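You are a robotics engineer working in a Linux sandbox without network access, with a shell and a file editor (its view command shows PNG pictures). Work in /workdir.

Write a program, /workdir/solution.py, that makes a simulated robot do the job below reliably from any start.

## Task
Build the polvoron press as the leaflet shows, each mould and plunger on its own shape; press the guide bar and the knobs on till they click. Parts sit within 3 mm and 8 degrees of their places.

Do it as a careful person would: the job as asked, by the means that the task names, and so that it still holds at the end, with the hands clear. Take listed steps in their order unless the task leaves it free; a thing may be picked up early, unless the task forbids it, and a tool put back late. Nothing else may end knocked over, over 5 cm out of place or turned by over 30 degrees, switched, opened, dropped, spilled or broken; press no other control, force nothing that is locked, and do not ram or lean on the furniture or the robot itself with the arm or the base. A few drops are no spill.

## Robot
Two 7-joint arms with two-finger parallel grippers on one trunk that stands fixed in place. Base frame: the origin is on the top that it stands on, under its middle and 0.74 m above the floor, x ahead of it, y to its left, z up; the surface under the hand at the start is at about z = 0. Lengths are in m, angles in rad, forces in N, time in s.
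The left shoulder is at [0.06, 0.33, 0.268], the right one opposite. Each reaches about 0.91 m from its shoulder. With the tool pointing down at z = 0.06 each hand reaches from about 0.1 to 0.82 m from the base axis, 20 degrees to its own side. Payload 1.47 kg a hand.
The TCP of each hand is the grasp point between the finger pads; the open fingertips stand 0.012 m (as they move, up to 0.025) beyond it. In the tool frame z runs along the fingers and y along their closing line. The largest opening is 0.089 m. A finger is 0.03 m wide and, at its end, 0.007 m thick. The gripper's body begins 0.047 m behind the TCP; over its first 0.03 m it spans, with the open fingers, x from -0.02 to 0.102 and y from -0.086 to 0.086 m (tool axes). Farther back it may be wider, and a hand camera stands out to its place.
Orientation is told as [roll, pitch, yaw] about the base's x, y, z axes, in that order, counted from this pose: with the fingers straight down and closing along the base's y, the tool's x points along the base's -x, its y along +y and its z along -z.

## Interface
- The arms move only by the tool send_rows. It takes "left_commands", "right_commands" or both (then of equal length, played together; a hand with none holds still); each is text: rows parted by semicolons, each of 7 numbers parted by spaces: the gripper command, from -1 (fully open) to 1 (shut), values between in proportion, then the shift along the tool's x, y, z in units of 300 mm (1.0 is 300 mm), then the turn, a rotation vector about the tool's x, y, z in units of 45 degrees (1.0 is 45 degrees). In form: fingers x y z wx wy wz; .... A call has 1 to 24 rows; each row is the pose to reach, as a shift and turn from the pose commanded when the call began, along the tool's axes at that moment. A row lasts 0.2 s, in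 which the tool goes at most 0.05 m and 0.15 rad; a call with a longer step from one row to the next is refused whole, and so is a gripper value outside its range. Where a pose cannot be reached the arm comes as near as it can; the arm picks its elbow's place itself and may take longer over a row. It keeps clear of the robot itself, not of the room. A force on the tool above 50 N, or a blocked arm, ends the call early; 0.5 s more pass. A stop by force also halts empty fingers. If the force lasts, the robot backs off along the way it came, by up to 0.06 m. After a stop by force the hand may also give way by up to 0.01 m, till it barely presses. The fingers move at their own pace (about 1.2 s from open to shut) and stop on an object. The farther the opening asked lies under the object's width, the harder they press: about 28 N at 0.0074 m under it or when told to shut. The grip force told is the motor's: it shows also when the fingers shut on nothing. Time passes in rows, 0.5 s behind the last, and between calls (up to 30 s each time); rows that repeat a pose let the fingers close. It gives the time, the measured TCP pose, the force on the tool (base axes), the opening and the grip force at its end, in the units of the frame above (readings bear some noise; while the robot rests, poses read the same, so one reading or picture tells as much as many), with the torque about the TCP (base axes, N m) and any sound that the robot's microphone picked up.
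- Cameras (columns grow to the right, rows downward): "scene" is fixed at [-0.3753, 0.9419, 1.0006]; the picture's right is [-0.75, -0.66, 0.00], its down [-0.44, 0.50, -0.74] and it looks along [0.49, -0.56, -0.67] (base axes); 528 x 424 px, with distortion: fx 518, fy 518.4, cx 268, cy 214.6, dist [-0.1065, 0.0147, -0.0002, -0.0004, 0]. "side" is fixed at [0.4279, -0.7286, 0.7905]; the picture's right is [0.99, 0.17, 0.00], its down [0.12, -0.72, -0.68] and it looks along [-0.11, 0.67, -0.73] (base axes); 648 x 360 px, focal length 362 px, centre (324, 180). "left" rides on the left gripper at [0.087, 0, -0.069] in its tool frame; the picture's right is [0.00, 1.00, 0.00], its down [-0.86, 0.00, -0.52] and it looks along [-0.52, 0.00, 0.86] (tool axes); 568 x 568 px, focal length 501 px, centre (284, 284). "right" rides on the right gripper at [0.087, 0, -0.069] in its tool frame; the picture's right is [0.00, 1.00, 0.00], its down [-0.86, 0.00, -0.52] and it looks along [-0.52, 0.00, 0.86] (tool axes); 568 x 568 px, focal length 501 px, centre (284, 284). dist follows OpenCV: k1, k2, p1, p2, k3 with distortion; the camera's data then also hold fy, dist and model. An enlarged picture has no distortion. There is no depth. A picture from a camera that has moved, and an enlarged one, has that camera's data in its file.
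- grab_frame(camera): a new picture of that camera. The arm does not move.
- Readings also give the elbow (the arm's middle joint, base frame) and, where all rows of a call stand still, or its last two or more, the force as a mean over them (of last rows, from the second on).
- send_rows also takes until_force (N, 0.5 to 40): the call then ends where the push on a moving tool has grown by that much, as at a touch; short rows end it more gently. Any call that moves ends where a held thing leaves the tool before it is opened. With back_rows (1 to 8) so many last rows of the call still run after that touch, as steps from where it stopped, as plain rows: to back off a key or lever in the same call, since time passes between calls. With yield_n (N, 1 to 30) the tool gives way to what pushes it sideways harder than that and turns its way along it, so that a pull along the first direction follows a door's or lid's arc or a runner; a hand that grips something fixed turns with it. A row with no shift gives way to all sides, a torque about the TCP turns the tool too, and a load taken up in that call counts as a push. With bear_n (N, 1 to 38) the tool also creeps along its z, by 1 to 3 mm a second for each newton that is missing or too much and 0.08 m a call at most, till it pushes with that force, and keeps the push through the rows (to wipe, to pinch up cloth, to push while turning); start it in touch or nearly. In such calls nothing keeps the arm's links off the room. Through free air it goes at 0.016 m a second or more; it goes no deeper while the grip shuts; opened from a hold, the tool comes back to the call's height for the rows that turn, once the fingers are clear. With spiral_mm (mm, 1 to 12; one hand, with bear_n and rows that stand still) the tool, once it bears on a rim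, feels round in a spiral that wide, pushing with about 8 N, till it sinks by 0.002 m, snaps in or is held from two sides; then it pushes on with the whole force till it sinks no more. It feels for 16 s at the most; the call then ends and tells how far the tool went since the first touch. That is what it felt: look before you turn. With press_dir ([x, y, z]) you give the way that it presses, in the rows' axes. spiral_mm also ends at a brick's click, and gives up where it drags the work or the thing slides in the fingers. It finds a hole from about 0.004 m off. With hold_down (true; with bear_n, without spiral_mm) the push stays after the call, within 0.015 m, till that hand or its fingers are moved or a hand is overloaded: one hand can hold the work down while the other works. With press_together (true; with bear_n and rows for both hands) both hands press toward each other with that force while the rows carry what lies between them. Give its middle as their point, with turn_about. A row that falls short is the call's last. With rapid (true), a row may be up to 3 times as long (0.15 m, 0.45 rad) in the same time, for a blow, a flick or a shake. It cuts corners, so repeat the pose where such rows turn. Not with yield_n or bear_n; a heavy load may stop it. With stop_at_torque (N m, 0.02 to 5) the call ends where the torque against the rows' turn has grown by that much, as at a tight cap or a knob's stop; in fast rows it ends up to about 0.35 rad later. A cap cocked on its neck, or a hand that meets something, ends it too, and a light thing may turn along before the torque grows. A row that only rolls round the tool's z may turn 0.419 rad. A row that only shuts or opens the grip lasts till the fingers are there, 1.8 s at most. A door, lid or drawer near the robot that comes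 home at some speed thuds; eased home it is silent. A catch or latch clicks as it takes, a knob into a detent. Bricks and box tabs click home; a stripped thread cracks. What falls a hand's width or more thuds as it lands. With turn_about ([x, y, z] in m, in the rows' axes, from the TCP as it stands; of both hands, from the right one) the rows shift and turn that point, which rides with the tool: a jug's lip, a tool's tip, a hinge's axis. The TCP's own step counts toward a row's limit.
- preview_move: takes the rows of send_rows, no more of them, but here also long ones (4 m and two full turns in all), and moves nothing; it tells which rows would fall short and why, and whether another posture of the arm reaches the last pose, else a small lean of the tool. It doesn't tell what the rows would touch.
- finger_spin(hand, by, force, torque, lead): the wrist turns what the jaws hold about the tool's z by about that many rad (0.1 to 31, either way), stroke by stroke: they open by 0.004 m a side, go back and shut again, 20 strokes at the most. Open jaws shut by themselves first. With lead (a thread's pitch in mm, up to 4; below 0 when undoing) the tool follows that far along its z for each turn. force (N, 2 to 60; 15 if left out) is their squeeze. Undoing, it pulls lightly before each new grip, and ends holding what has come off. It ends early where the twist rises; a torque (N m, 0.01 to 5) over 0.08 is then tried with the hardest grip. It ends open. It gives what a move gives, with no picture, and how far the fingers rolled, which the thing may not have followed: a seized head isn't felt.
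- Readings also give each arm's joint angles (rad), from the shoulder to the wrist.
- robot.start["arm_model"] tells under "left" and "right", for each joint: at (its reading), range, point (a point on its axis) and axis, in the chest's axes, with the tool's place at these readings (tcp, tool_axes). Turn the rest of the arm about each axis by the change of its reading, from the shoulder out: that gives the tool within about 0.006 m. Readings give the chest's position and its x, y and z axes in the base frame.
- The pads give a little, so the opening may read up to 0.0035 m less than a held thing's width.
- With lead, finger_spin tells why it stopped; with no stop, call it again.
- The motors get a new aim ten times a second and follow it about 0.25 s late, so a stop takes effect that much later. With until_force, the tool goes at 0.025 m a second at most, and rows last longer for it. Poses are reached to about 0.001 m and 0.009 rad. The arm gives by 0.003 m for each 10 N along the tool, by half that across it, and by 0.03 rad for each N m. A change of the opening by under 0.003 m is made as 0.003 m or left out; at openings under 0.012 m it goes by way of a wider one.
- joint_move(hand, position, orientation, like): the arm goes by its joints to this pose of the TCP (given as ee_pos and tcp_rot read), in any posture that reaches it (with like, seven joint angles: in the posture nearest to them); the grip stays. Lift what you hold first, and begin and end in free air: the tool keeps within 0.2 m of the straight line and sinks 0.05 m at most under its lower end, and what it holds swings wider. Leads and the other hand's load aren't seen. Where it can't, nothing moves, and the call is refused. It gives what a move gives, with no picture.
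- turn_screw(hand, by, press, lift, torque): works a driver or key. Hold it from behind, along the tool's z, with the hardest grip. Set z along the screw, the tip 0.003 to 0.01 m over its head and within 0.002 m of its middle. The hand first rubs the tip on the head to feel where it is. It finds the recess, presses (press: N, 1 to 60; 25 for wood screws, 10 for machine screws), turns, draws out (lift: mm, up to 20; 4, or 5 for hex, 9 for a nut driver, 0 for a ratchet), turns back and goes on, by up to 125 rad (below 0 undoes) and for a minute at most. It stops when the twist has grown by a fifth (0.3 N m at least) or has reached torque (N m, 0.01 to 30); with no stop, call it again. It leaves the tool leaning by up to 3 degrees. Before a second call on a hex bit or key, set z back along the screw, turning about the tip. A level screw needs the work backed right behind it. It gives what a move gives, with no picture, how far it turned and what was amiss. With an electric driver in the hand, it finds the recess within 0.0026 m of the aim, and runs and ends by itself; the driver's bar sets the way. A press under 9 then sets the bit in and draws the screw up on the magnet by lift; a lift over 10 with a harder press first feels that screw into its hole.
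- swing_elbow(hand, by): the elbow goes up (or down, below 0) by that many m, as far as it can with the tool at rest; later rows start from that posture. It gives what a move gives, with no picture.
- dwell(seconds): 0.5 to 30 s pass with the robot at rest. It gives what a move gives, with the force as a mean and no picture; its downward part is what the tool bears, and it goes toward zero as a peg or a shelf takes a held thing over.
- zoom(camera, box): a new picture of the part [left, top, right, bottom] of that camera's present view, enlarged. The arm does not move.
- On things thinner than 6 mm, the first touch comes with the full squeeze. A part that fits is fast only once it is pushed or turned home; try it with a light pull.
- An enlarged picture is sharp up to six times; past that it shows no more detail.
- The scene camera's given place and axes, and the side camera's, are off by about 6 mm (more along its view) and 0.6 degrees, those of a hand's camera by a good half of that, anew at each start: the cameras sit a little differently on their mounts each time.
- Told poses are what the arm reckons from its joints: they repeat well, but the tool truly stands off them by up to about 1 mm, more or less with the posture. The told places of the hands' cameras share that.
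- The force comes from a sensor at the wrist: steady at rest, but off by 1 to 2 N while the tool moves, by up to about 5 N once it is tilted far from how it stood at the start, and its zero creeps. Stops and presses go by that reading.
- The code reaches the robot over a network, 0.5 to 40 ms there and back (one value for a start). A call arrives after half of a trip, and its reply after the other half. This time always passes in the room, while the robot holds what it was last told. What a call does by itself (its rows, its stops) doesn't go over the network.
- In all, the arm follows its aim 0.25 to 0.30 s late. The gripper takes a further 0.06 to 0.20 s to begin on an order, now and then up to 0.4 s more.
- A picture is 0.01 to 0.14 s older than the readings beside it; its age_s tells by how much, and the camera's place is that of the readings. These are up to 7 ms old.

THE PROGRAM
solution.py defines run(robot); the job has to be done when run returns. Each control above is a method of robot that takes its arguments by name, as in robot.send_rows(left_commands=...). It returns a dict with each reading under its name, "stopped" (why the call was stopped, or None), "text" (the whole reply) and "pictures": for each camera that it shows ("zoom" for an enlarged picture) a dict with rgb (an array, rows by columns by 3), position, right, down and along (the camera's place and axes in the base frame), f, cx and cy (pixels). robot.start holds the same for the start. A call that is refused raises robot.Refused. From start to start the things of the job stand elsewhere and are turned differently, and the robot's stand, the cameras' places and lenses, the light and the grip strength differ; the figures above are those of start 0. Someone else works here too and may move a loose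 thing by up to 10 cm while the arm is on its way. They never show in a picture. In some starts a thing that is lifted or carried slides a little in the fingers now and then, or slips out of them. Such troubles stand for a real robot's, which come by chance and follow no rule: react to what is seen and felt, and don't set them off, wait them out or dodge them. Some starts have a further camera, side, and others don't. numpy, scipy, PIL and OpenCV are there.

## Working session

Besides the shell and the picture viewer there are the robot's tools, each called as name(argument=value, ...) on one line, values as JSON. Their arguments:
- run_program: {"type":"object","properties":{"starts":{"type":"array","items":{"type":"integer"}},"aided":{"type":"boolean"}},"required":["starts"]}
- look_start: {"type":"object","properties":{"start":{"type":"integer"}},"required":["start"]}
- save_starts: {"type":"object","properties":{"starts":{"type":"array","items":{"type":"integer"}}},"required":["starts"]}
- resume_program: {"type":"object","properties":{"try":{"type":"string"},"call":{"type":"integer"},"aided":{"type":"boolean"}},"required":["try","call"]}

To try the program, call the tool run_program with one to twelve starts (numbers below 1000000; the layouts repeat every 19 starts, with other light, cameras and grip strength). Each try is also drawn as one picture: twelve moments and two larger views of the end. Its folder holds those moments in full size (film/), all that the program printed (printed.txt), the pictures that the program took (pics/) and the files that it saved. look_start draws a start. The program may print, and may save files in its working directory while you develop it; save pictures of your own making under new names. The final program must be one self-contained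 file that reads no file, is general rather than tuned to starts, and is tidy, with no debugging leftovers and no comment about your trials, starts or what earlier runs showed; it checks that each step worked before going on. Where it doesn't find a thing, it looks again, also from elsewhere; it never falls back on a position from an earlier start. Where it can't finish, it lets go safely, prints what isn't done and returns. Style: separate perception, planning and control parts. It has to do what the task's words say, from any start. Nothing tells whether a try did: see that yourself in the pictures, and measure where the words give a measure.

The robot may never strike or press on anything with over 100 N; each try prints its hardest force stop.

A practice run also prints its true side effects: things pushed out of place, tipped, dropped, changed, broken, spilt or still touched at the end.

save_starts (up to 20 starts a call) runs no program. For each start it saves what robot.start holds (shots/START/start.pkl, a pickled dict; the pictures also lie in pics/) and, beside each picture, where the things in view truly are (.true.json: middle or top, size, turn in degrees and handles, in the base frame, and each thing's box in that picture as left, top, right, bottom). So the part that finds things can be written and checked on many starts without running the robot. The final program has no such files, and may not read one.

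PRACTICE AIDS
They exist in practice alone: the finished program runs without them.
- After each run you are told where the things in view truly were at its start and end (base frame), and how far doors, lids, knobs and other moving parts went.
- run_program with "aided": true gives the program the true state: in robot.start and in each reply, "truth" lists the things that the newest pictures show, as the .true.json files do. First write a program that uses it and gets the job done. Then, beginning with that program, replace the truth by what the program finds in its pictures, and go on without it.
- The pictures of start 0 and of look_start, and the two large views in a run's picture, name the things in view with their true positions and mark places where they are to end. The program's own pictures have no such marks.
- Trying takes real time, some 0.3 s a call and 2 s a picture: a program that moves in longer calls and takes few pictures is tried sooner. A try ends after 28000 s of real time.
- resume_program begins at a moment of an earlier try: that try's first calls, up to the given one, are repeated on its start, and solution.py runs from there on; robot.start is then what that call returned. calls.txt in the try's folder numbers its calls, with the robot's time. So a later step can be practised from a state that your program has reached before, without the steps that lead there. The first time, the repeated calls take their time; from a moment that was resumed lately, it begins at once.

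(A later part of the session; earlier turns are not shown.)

```bash
cd /workdir; ls; ls src; wc -l src/*.py; cat build.sh; grep -n -E "handover|held|set down|Setback" runs/021_start48/log.txt | cut -c1-200 | head -40
```

```text
R23_0.pkl
R23_1.pkl
R26_0.pkl
R26_1.pkl
__pycache__
build.sh
cal0.npy
cal1.npy
cal1.py
dev2.py
dev3.py
dev4.py
devlib.py
devtail.py
e0.txt
e1.py
e1.txt
e2.py
e3.py
e4.py
e5.py
e6.py
e7.py
e8.py
e9.py
ed.py
ex.sh
exp_bar.py
exp_data.py
exp_drop.py
f.sh
geo.py
geo_bed.py
geo_bed2.py
geo_parts.py
geo_parts2.py
lg.sh
mg.py
mont.py
names.py
o0.txt
o1.txt
ortho.py
p.out
pics
pl.py
runs
shots
solution.py
src
src_bak5
st.py
start0
summ.py
t1.py
t10.py
t11.py
t12.py
t13.py
t14.py
t14_3148.pkl
t14_3149.pkl
t15.py
t16.py
t17.py
t18.py
t19.py
t2.py
t20.py
t21.py
t22.py
t23.py
t24.py
t25.py
t26.py
t27.py
t28.py
t29.py
t3.py
t30.py
t31.py
t32.py
t33.py
t34.py
t35.py
t36.py
t37.py
t38.py
t39.py
t4.py
t5.py
t6.py
t7.py
t8.pkl
t8.py
t9.py
view
a_geometry.py
b1_shapes.py
b2_kit.py
b3_hand.py
c_kinematics.py
d1_views.py
d2_finding.py
d3_scene.py
e1_motion.py
e2_transfer.py
f1_arm.py
g_job.py
   113 src/a_geometry.py
   128 src/b1_shapes.py
   152 src/b2_kit.py
    43 src/b3_hand.py
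    87 src/c_kinematics.py
   239 src/d1_views.py
   174 src/d2_finding.py
   323 src/d3_scene.py
   117 src/e1_motion.py
   264 src/e2_transfer.py
   128 src/f1_arm.py
   516 src/g_job.py
  2284 total
#!/bin/bash
# build.sh dev|final
cd /workdir; python3 - "$1" <<'P'
import glob,sys
s='\n\n'.join(open(f).read().rstrip('\n')+'\n' for f in sorted(glob.glob('src/*.py')))
if sys.argv[1]=='dev': s+=open('devtail.py').read()
else: s=''.join(l for l in s.splitlines(True) if not l.rstrip().endswith('# dev'))
open('solution.py','w').write(s)
P
python3 -c "compile(open('/workdir/solution.py').read(),'s','exec')"
32:[109s c99]     held 0.99 79 (0.3 -0.2 -0.5 y-0.2 t0.3)
33:[124s c105]   handover True True 0.026 [2.  0.8 2.4] (370.0 -21.1 379.7 y-135.2 t90.3) (333.4 8.6 416.6 y-45.0 t90.0)
34:[134s c112]     held 0.95 95 (-1.8 0.8 -0.2 y-0.6 t0.4)
35:[136s c115]     held 0.97 95 (0.0 0.0 -0.0 y0.0 t0.2)
37:[153s c121]   handover True True 0.026 [-0.5 -0.9  1.3] (332.0 20.9 417.8 y-46.1 t90.3) (368.9 -8.6 381.1 y45.0 t90.0)
38:[162s c128]     held 0.95 76 (0.8 0.2 -0.3 y-0.5 t0.6)
39:[170s c133]     held 0.97 76 (-0.0 0.0 -0.0 y0.0 t0.2)
41:[180s c136]   set down (400.6 -644.1 13.1 y-26.2 t2.2) [ 0.3 -0.6  0.1]
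```

View /workdir/runs/021_start48/film.png

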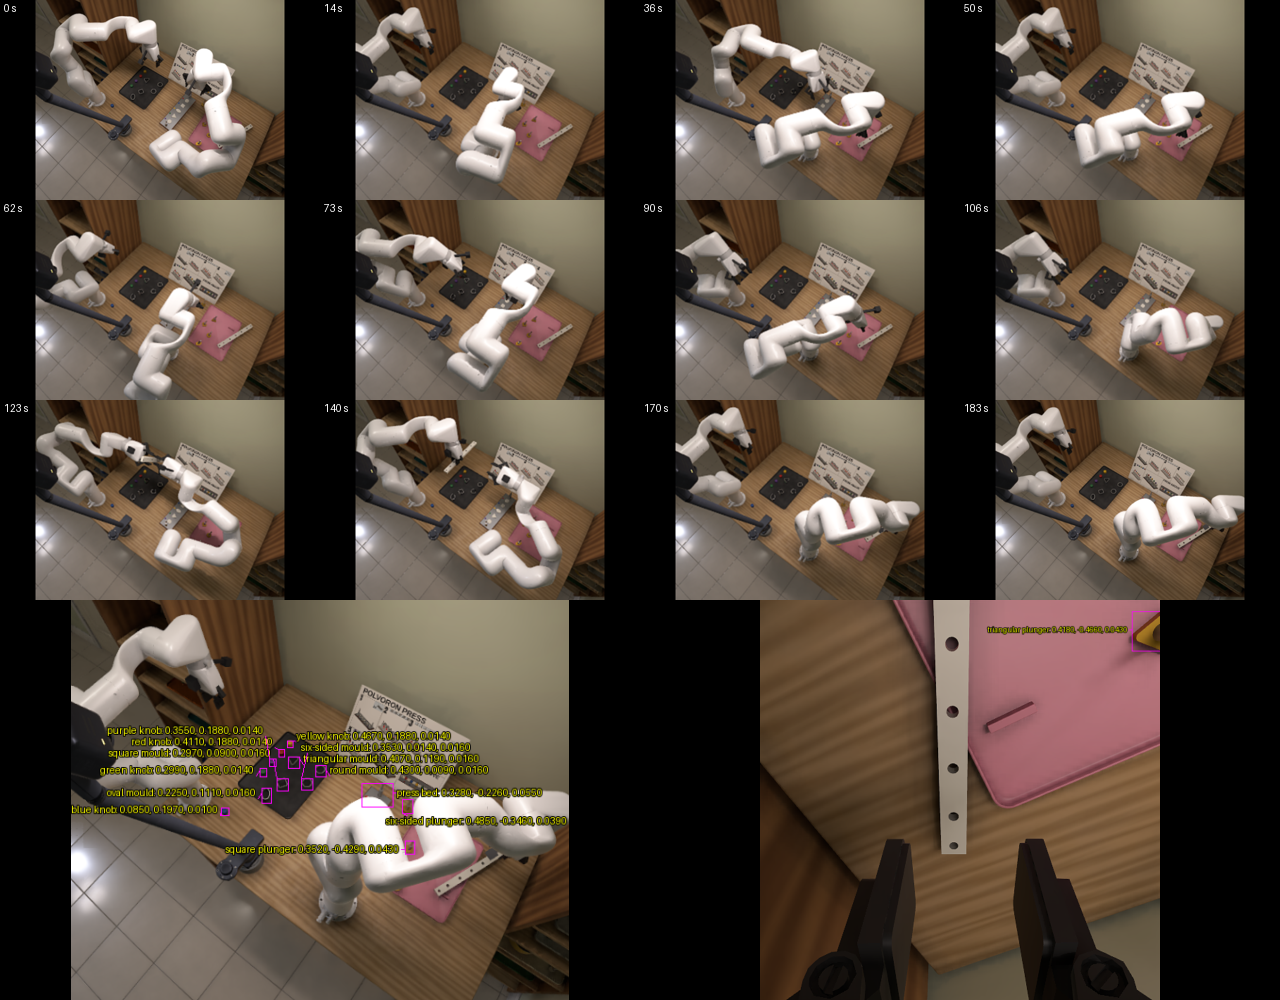

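```bash
cd /workdir; cat src/g_job.py
```

```text
class Setback(Exception):
    """A step did not work out; the part is looked for and tried again."""


class BedMoved(Setback):
    """The bed has to be looked for, too."""


SURVEY_SPOTS = (("right", 0.32, 0.3), ("left", 0.32, 0.3), ("left", 0.32, 0.0), ("right", 0.3, 0.52),
                ("left", 0.3, 0.52), ("left", 0.12, 0.14), ("right", 0.12, 0.14), ("left", 0.15, 0.55),
                ("right", 0.15, 0.55), ("left", 0.45, 0.2), ("right", 0.45, 0.2))
ROUNDS, MOVES_PER_ROUND = 2, 7
BED_SPOTS = (("right", 0.34, 0.0), ("left", 0.34, 0.1), ("right", 0.34, 0.15), *SURVEY_SPOTS)


class Arms:
    """Both arms. One works at a time, and the other keeps out of its way."""

    def __init__(self, robot, scene):
        self.scene, self.by_side = scene, {side: Arm(robot, side) for side in ("left", "right")}
        self.working = self.by_side["right"]

    @property
    def idle(self):
        return next(arm for arm in self.by_side.values() if arm is not self.working)

    def nearest(self, point):
        return min(self.by_side, key=lambda side: distance_to(self.by_side[side].kinematics.shoulder, [point]))

    def engage(self, side, tools):
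        """Makes this arm the working one, and takes the other out of the way of the tool poses."""
        arm = self.working = self.by_side[side]
        postures = [arm.posture, *(best_posture(arm.kinematics, tool, 0)[0] for tool in tools)]
        postures = [posture for posture in postures if posture is not None]
        busy = np.vstack([arm.kinematics.limbs(posture) for a, b in zip(postures, postures[1:] or postures)
                          for posture in np.linspace(a, b, 4)])
        if gap_between(self.idle.limbs(), busy) < AMPLE_GAP:
            _, parking = plan_parking(self.idle.kinematics, busy, self.scene.room)
            if difference(parking, self.idle.aim)[0] > 0.03:
                self.idle.travel(parking, self.scene.room)
        return arm

    def travel(self, goal):
        """Takes the working arm to the goal, unless that is too near the other one."""
        arm = self.working
        posture, _ = best_posture(arm.kinematics, goal, 0)
        return (posture is not None and gap_between(arm.kinematics.limbs(posture), self.idle.limbs()) > LEAST_GAP
                and arm.travel(goal, self.scene.room))

    def look_at(self, side, target, distance):
        arm = self.by_side[side]
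        tool = plan_look(arm.kinematics, arm.posture, target, distance, self.scene.room)
        if tool is None:
            return False
        self.engage(side, [tool])
        arrived = self.travel(tool)
        if arrived:
            arm.open_to(FULL_OPENING)
        return arrived

    def withdraw(self):
        for arm in self.by_side.values():
            if arm.aim[2, 3] < 0.25:
                arm.move(at_height(arm.aim, 0.25))


class Scout:
    """Takes the cameras to where they can find things."""

    def __init__(self, arms, scene):
        self.arms, self.scene = arms, scene

    def _tour(self, spots, seek):
        """Looks down at one spot after the other, till seek(look) tells that it has found what it wants."""
        return any(self.arms.look_at(side, np.array([x, y if side == "left" else -y, 0]), 0.45)
                   and seek(self.arms.working.look) for side, x, y in spots)

    def prepare(self):
        """Finds the bed, calibrates both cameras on it and finds the parts; tells whether the work can begin."""
        if not self.find_bed():
            return False
        self.scene.widen_room()
        for side in ("right", "left"):
            if not (self.calibrate(side) or self.find_bed() and self.calibrate(side)):
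                print(f"The {side} camera could not be calibrated; it is used as it is told to sit.")
        self._tour(SURVEY_SPOTS, self._first_survey)
        log('room', self.scene.room)  # dev
        log('survey', [(p.name, desc(p.pose) if p.pose is not None else None) for p in self.scene.parts])  # dev
        return True

    def find_bed(self):
        return self._tour(BED_SPOTS, self.scene.seek_bed)

    def _first_survey(self, look):
        missing = self.scene.survey(look)
        self.scene.widen_room()
        return not missing

    def _survey_afresh(self):
        for part in self.scene.loose():
            part.pose = None
        self._tour(SURVEY_SPOTS, lambda look: not self.scene.survey(look))

    def find(self, part):
        """Looks for a part around where it was last, then everywhere; it may have fallen over."""
        def seek(look):
            snap('find', look(), [], [])  # dev
            finds = [] if part.kind is BAR else scene.sight(part, look, last)
            if not finds:
                return part not in scene.survey(look)
            return any(self._examine(part, guess, view) for guess, view in finds[:2])

        scene, last, part.pose = self.scene, part.pose, None
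        spot = None if last is None else last[:3, 3] * [1, 1, 0]
        near = (spot is not None and self.arms.look_at(self.arms.nearest(spot), spot, 0.42)
                and (scene.seek_on_seat(part, self.arms.working.look, last) or seek(self.arms.working.look)))
        if not near and not self._tour(SURVEY_SPOTS, seek):
            self._survey_afresh()
        return part.pose is not None

    def _examine(self, part, guess, first_view):
        """Looks at what may be the part from two more sides; tells whether it is."""
        middle, views = part.middle(guess), [first_view]
        bearing = np.arctan2(guess[1, 2], guess[0, 2]) + np.pi / 4
        for aside in (0.08, -0.08):
            if self.arms.look_at(self.arms.nearest(middle), middle + aside * turn(UP * bearing)[:, 0], 0.3):
                views.append(self.arms.working.look(middle, part.span))
        return self.scene.settle(part, guess, views)

    def calibrate(self, side):
        """Finds how the hand's camera sits on its mount, by looking at the bed from four sides."""
        scene, views = self.scene, []
        middle = carry(scene.bed, UP * PLATE_Z)
        bearing = np.arctan2(*(middle - self.arms.by_side[side].kinematics.shoulder)[1::-1])
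        tools = [viewing_pose(middle, 0.32, bearing + yaw, pitch)
                 for yaw, pitch in ((0.8, 0.1), (2.3, 0.45), (3.9, 0.0), (5.5, 0.3))]
        arm = self.arms.engage(side, tools)
        for tool in tools:
            if self.arms.travel(tool):
                views += [arm.look(carry(scene.bed, [x, -0.01, PLATE_Z]), 0.06) for x in (-0.085, 0.085)]
        if len(views) < 4:
            return False
        mount, bed, agreement = calibrate(scene.assembly(), at_height(scene.bed, 0), views)
        log('calibrated', side, len(views), round(agreement, 2), desc(bed), desc(inverse(CAMERA_MOUNT) @ mount))  # dev
        if agreement > 0.6:
            arm.mount, scene.bed = mount, bed
        return agreement > 0.6


@dataclass
class Load:
    """A part in the fingers, and its pose in the tool's frame."""
    part: Part
    width: float
    hold: np.ndarray

    @property
    def grip(self):
        return Grip(inverse(self.hold), self.width, 0.0)

    def tool_for(self, place):
        return place @ inverse(self.hold)


class Fitter:
    """Takes one part to its seat. Each step checks its result and raises Setback if it failed."""

    def __init__(self, arms, scene):
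        self.arms, self.scene, self.tried = arms, scene, {part: [] for part in scene.parts}
        self.bar_upside_down = False

    @property
    def arm(self):
        return self.arms.working

    def planner(self, part):
        kinematics = {side: arm.kinematics for side, arm in self.arms.by_side.items()}
        return Planner(self.scene, part, kinematics, self.arm.side, self.tried[part])

    def advance(self, part):
        """Moves the part once: onto its seat, or first to where it stands better. Tells whether it was seen there."""
        transfer = self.approach(part)
        load = self.pick(part, transfer.grip)
        if not self.scene.on_bed(*transfer.place[:2, 3]):
            self.set_down(load, transfer.place)
            return False
        try:
            seat = transfer.place
            if part.kind is BAR and self.bar_upside_down:
                self.turn_over(load)
                seat = self.easiest_place(load, seats(self.scene, part))
            if seat is None or not self.carry_to(load, seat):
                raise Setback("the hand did not get to its seat")
            seat = self.insert(load, seat)
        except Setback:
            self.check_hold(load)
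            self.set_down(load, None)
            raise
        if part.kind.clicks:
            self.press((14, 22, 30))
        self.release(load)
        if part.kind.clicks and not self.arm.clicked:
            self.press_from_above(part, seat)
        part.pose = seat
        self.verify(part, seat)
        if part.kind is BAR:
            self.bar_upside_down = not part.fitted and is_home(part.pose, seat)
        return True

    # Taking hold

    def confirm(self, part):
        if not self.scene.confirm(part, self.arm.look):
            snap('gone', self.arm.look(), [], [])  # dev
            raise Setback("it is not where it was")

    def approach(self, part):
        """Brings an open hand above the part, and gives the transfer that is to be made."""
        for _ in range(3):
            transfer, planned = self.planner(part).next_move(), part.pose
            if not transfer:
                raise Setback("there is no way to take it")
            pick, place = part.pose @ transfer.grip.tool, transfer.place @ transfer.grip.tool
            log('plan', part.name, transfer.side, round(transfer.cost, 2), desc(part.pose), np.degrees(tool_yaw(pick)).round(), np.degrees(tool_yaw(place)).round(), 'pitch', np.arcsin([pick[2, 0], place[2, 0]]), desc(transfer.place))  # dev
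            arm = self.arms.engage(transfer.side, [at_height(pick, TRAVEL_Z), at_height(place, TRAVEL_Z)])
            arm.open_to(transfer.grip.width + PICK_ROOM)
            if not self.arms.travel(at_height(pick, TRAVEL_Z)):
                self.tried[part].append((arm.side, pick))
                continue
            lookout = highest_view(pick, part.pose[:3, 3] if stands(part.pose) else part.middle(part.pose))
            if lookout[2, 3] < TRAVEL_Z:
                arm.move(lookout, **GENTLY)
            self.confirm(part)
            distance, angle = difference(planned, part.pose)
            if distance < 6 * MM and angle < 0.15:
                return transfer
        raise Setback("the hand did not get to it")

    def pick(self, part, grip):
        """Feels its way down beside the part, stays clear of whatever the fingertips touch there, and grips."""
        arm, opening = self.arm, grip.width + PICK_ROOM
        standing = stands(part.pose)
        above = part.pose[:3, 2] * (part.kind.height - part.kind.fingertip_z + 12 * MM) if standing else UP * 0.035
        self.tried[part].append((arm.side, part.pose @ grip.tool))
        if not arm.move(shifted(part.pose @ grip.tool, above + UP * 10 * MM), **GENTLY):
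            raise Setback("the hand has no room above it")
        self.confirm(part)
        tool = part.pose @ grip.tool
        arm.move(shifted(tool, above), **GENTLY)
        spare = fingertip_reach(grip.width) - fingertip_reach(opening) + 1 * MM
        if not arm.move(shifted(tool, -UP * (spare + 1.5 * MM)), 5 * MM, until_force=4):
            tool = at_height(tool, max(tool[2, 3], arm.aim[2, 3] + spare))
        log('  down', (tool - part.pose @ grip.tool)[:3, 3] * 1000, (arm.aim - tool)[:3, 3] * 1000, arm.reading('force'))  # dev
        if difference(tool, part.pose @ grip.tool)[0] < 8 * MM and arm.move(tool):
            arm.open_to(0)
            log('  grip', arm.opening, round(grip.width, 4), arm.reading('grasp_force'), arm.reading('force'))  # dev
            if abs(arm.opening - grip.width) < (1.5 if standing else 2.5) * MM and arm.holds:
                return Load(part, arm.opening, inverse(arm.aim) @ part.pose)
            arm.open_to(opening)
        arm.move(shifted(arm.aim, above))
        raise Setback("the fingers did not get it squarely")

    # Carrying

    def check_hold(self, load):
        if self.arm.reply["stopped"]:
            self.arm.rest(1.0)
        if not self.arm.holds:
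            load.part.pose = self.arm.aim @ load.hold
            raise Setback("it slipped out of the fingers")

    def carry_to(self, load, place):
        """Takes the part to high above the place; tells whether it got there."""
        arm = self.arm
        self.check_hold(load)
        arm.move(carrying(load.part, arm.aim, load.hold))
        self.check_hold(load)
        above = carrying(load.part, load.tool_for(place), load.hold)
        self.arms.engage(arm.side, [above])
        start, end = (carrying(load.part, straightened(tool), load.hold) for tool in (arm.aim, above))
        posture, _ = best_posture(arm.kinematics, end, 0)
        wrist_turn = 0.0 if posture is None else posture[6] - arm.posture[6]
        arrived = arm.follow([*route(arm.kinematics, start, end, wrist_turn), above])
        self.check_hold(load)
        if not arrived:
            log('  carry by joints', arm.posture, posture)  # dev
            arrived = self.arms.travel(shifted(above, UP * 0.05))
            self.check_hold(load)
        return arrived

    def turn_over(self, load):
        """Passes the bar to the other hand, which takes it from its underside and then is the working one."""
        giver, taker, room = self.arm, self.arms.idle, self.scene.room
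        giver.move(at_height(giver.aim, 0.33))
        self.measure_hold(load)
        plan = plan_handover(giver.kinematics, taker.kinematics, load.hold)
        if plan is None:
            raise Setback("the hands cannot meet to turn it over")
        giving, taking, hold = plan
        taker.open_to(load.width + 20 * MM)
        met = (taker.travel(taking @ DRAWN_BACK, room) and giver.travel(giving @ DRAWN_BACK, room)
               and giver.move(giving) and giver.holds and taker.move(taking, **GENTLY))
        if met:
            taker.open_to(0)
        passed = met and abs(taker.opening - load.width) < 2.5 * MM
        log('  handover', met, passed, taker.opening, taker.reading('force'), desc(giving), desc(taking))  # dev
        keeper, other = (taker, giver) if passed else (giver, taker)
        if passed:
            load.hold, self.bar_upside_down = hold, False
        other.open_to(load.width + 20 * MM)
        for arm in (other, keeper):
            arm.move(arm.aim @ DRAWN_BACK)
        other.travel(parkings(other.kinematics, room)[0][0], room)
        self.arms.working = keeper
        keeper.travel(tool_pose((0.33, 0.12 * keeper.kinematics.outward, 0.35), np.pi), room)
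        self.check_hold(load)
        if not passed:
            raise Setback("the other hand did not get it")

    def measure_hold(self, load):
        """Sees how the part sits in the fingers; gives the picture."""
        part, arm = load.part, self.arm
        self.check_hold(load)
        view = arm.look(carry(arm.aim @ load.hold, UP * part.kind.outline_z / 2), 0.065 if part.kind is BAR else 0.04)
        fit = self.scene.fit_held(part, view, load.hold)
        log('    held', round(fit.score, 2), round(fit.support), desc(inverse(view.tool @ load.hold) @ fit.pose))  # dev
        snap('line', view, [(part.model, fit.pose)], [(self.scene.assembly(), self.scene.bed)])  # dev
        if fit.good(0.65):
            load.hold = inverse(view.tool) @ fit.pose
        elif fit.good(0):
            raise Setback("it sits askew in the fingers")
        return view

    def easiest_place(self, load, places):
        return self.planner(load.part).placing(self.arm.side, load.grip, places, self.arm.posture)[1]

    def lower(self, load, place):
        """Carries the part to the place and lowers it till it touches; tells whether it got down."""
        arm, part = self.arm, load.part
        if not self.carry_to(load, place):
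            return False
        with contextlib.suppress(Setback):
            self.measure_hold(load)
        self.check_hold(load)
        tool = load.tool_for(place)
        if arm.follow([at_height(tool, arm.aim[2, 3]), shifted(tool, UP * 0.02)], **GENTLY):
            arm.move(shifted(tool, -UP * 0.015), 5 * MM, until_force=4)
        touched = arm.reply["stopped"]
        self.check_hold(load)
        log('  set down', desc(arm.aim @ load.hold), arm.reading('force'))  # dev
        return part.lowest(arm.aim @ load.hold) - part.lowest(place) < (18 if touched else 3) * MM

    def set_down(self, load, place):
        """Sets the part down at the place. Failing that it tries other spots, and at last where the part was taken."""
        part = load.part
        places = self.planner(part).resting_places(np.eye(3) if place is None else place[:3, :3])
        for _ in range(3):
            place = self.easiest_place(load, places) if place is None else place
            if place is None or self.lower(load, place):
                break
            places, place = [other for other in places if difference(other, place)[0] > 0.04], None
        if place is None:
            self.lower(load, part.pose)
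        part.pose = self.arm.aim @ load.hold
        self.release(load)

    # Seating

    def measure_seat(self, load, seat, close):
        """Sees where the seat truly is."""
        scene, arm, part = self.scene, self.arm, load.part
        blockers = [(part.model, arm.aim @ load.hold)]
        wide = arm.look()
        fit = scene.track_bed([wide, close], blockers)
        log('    bed', round(fit.score, 2), round(fit.support), desc(fit.pose))  # dev
        if fit.good(0) and not fit.good(0.45):
            snap('nobed', wide, [], [(scene.assembly(), scene.bed)])  # dev
            raise BedMoved("the bed is not where it was")
        seat = nearest_turn(part, scene.seat_of(part), seat)
        return shifted(seat, scene.stem_offset(part, arm.look, blockers)) if part.kind is KNOB else seat

    def line_up(self, load, seat):
        """Brings the part just above its seat, as the camera sees both; gives the seat."""
        arm, part = self.arm, load.part
        seat = self.measure_seat(load, seat, self.measure_hold(load))
        for _ in range(4):
            if self.easiest_place(load, [seat]) is None:
                seat = self.easiest_place(load, seats(self.scene, part))
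                if seat is None or not self.carry_to(load, seat):
                    raise Setback("the hand has no room at the seat, as it holds the part now")
                seat = self.measure_seat(load, seat, self.measure_hold(load))
            near = shifted(seat, UP * (part.kind.entry + 5 * MM))
            tool = load.tool_for(near)
            clear = tool[2, 3] + (0.045 if part.kind is BAR else 0.018)
            high = max(clear, arm.aim[2, 3])
            arm.follow([at_height(arm.aim, high), at_height(tool, high), at_height(tool, clear)])
            self.check_hold(load)
            if not arm.move(tool, 5 * MM, until_force=6):
                self.check_hold(load)
                arm.move(shifted(arm.aim, UP * 8 * MM))
            close = self.measure_hold(load)
            if part.kind is not KNOB:
                seat = self.measure_seat(load, seat, close)
            distance, angle = difference(near, arm.aim @ load.hold)
            log('  line', desc(inverse(seat) @ arm.aim @ load.hold))  # dev
            if distance < 3 * MM and angle < 0.04:
                return seat
        raise Setback("it cannot be lined up with its seat")

    def insert(self, load, seat):
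        arm, kind = self.arm, load.part.kind
        arm.clicked = False
        for _ in range(3):
            seat = self.line_up(load, seat)
            tool = load.tool_for(seat)
            depth = tool[2, 3] + (3.0 if kind.clicks else 1.8) * MM
            arm.move(at_height(tool, max(arm.aim[2, 3], tool[2, 3] + kind.entry + 3 * MM)))
            arm.move(shifted(tool, -UP * 3 * MM), 4 * MM, until_force=8)
            self.check_hold(load)
            log('  insert', round((arm.measured()[2, 3] - tool[2, 3]) * 1000, 1), arm.reading('force'))  # dev
            if depth < arm.measured()[2, 3] < tool[2, 3] + kind.entry + 2 * MM:
                arm.bear_down(10, spiral_mm=3)
                arm.relax()
                self.check_hold(load)
                log('  spiral', round((arm.measured()[2, 3] - tool[2, 3]) * 1000, 1), arm.reading('force'))  # dev
            if arm.measured()[2, 3] <= depth or (kind.clicks and arm.clicked):
                return seat
            arm.move(at_height(arm.aim, max(arm.aim[2, 3], tool[2, 3] + kind.entry) + 0.03), 0.012)
        raise Setback("it does not go onto its seat")

    def press(self, forces):
        """Presses ever harder till the click comes, or till the fingers slide."""
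        arm = self.arm
        floor = arm.measured()[2, 3] - 5 * MM
        for force in forces:
            if not arm.clicked and arm.measured()[2, 3] > floor:
                arm.bear_down(force)
                log('  press', force, round((arm.measured()[2, 3] - floor) * 1000 - 5, 1), arm.reading('force'), arm.clicked)  # dev
        arm.relax()

    def press_from_above(self, part, seat):
        """Presses on the part's top with the shut fingertips."""
        arm = self.arm
        arm.move(at_height(arm.aim, max(arm.aim[2, 3], seat[2, 3] + part.kind.height + 0.04 + fingertip_reach(0))))
        arm.open_to(0)
        for x in (26 * MM, -26 * MM) if part.kind is BAR else (0, 0):
            top = tool_pose(carry(seat, [x, 0, part.kind.height]), tool_yaw(arm.aim)) @ pose(-UP * fingertip_reach(0))
            if not arm.clicked and arm.move(at_height(top, arm.aim[2, 3])):
                arm.move(shifted(top, -UP * 4 * MM), 4 * MM, until_force=6)
                self.press((22, 30, 38, 45))
                arm.move(shifted(top, UP * 0.04))
        arm.open_to(FULL_OPENING / 2)

    def release(self, load):
        arm, kind = self.arm, load.part.kind
        arm.open_to(load.width + RELEASE_ROOM)
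        along_pads = unit(UP - arm.aim[2, 1] * arm.aim[:3, 1])
        arm.move(shifted(arm.aim, along_pads * (kind.height - kind.fingertip_z + 25 * MM)))

    def verify(self, part, seat):
        """Sees whether the part sits where it should. One that has to click is home only when it did."""
        part.fitted = part.kind.clicks and self.arm.clicked
        if not part.fitted:
            fit = self.scene.seating(part, seat, self.arm.look)
            if not (fit.good() and is_home(fit.pose, seat)) and self.arms.look_at(self.arm.side, seat[:3, 3], 0.3):
                fit = self.scene.seating(part, seat, self.arm.look)
            if not fit.good():
                raise Setback("it is not on its seat")
            part.pose = fit.pose
            part.fitted = is_home(fit.pose, seat) and not part.kind.clicks
        log('  fitted', part.name, part.fitted)  # dev


def is_home(place, seat):
    offset = inverse(seat) @ place
    return np.hypot(*offset[:2, 3]) < 3 * MM and abs(offset[2, 3]) < 3.5 * MM and difference(seat, place)[1] < 0.1


def bring_home(part, scout, fitter):
    """Works on one part till it is fitted, and looks for it anew whenever its place is in doubt."""
    seen = part.pose is not None and stands(part.pose)
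    for _ in range(MOVES_PER_ROUND):
        if part.fitted or not (seen or scout.find(part)):
            return
        try:
            seen = fitter.advance(part)
        except Setback as setback:
            print(f"The {part.name}: {setback}.")
            log('SETBACK', part.name, setback)  # dev
            seen = False
            if isinstance(setback, BedMoved):
                scout.find_bed()


def build(scene, scout, fitter):
    """Goes through the leaflet's steps. A part that resists gets another turn after the others of its step."""
    for kind in (MOULD, PLUNGER, BAR, KNOB):
        step = [part for part in scene.parts if part.kind is kind]
        for part in step * ROUNDS:
            bring_home(part, scout, fitter)
        if not all(part.fitted for part in step):
            return


def run(robot):
    scene = Scene()
    arms = Arms(robot, scene)
    scout = Scout(arms, scene)
    if scout.prepare():
        experiment(scene, arms, scout, Fitter(arms, scene))  # dev
        build(scene, scout, Fitter(arms, scene))
    else:
        print("The bed was not found.")
    arms.withdraw()
    left = [part.name for part in scene.loose()]
    print("Not fitted: " + ", ".join(left) + "." if left else "The press is built.")
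```

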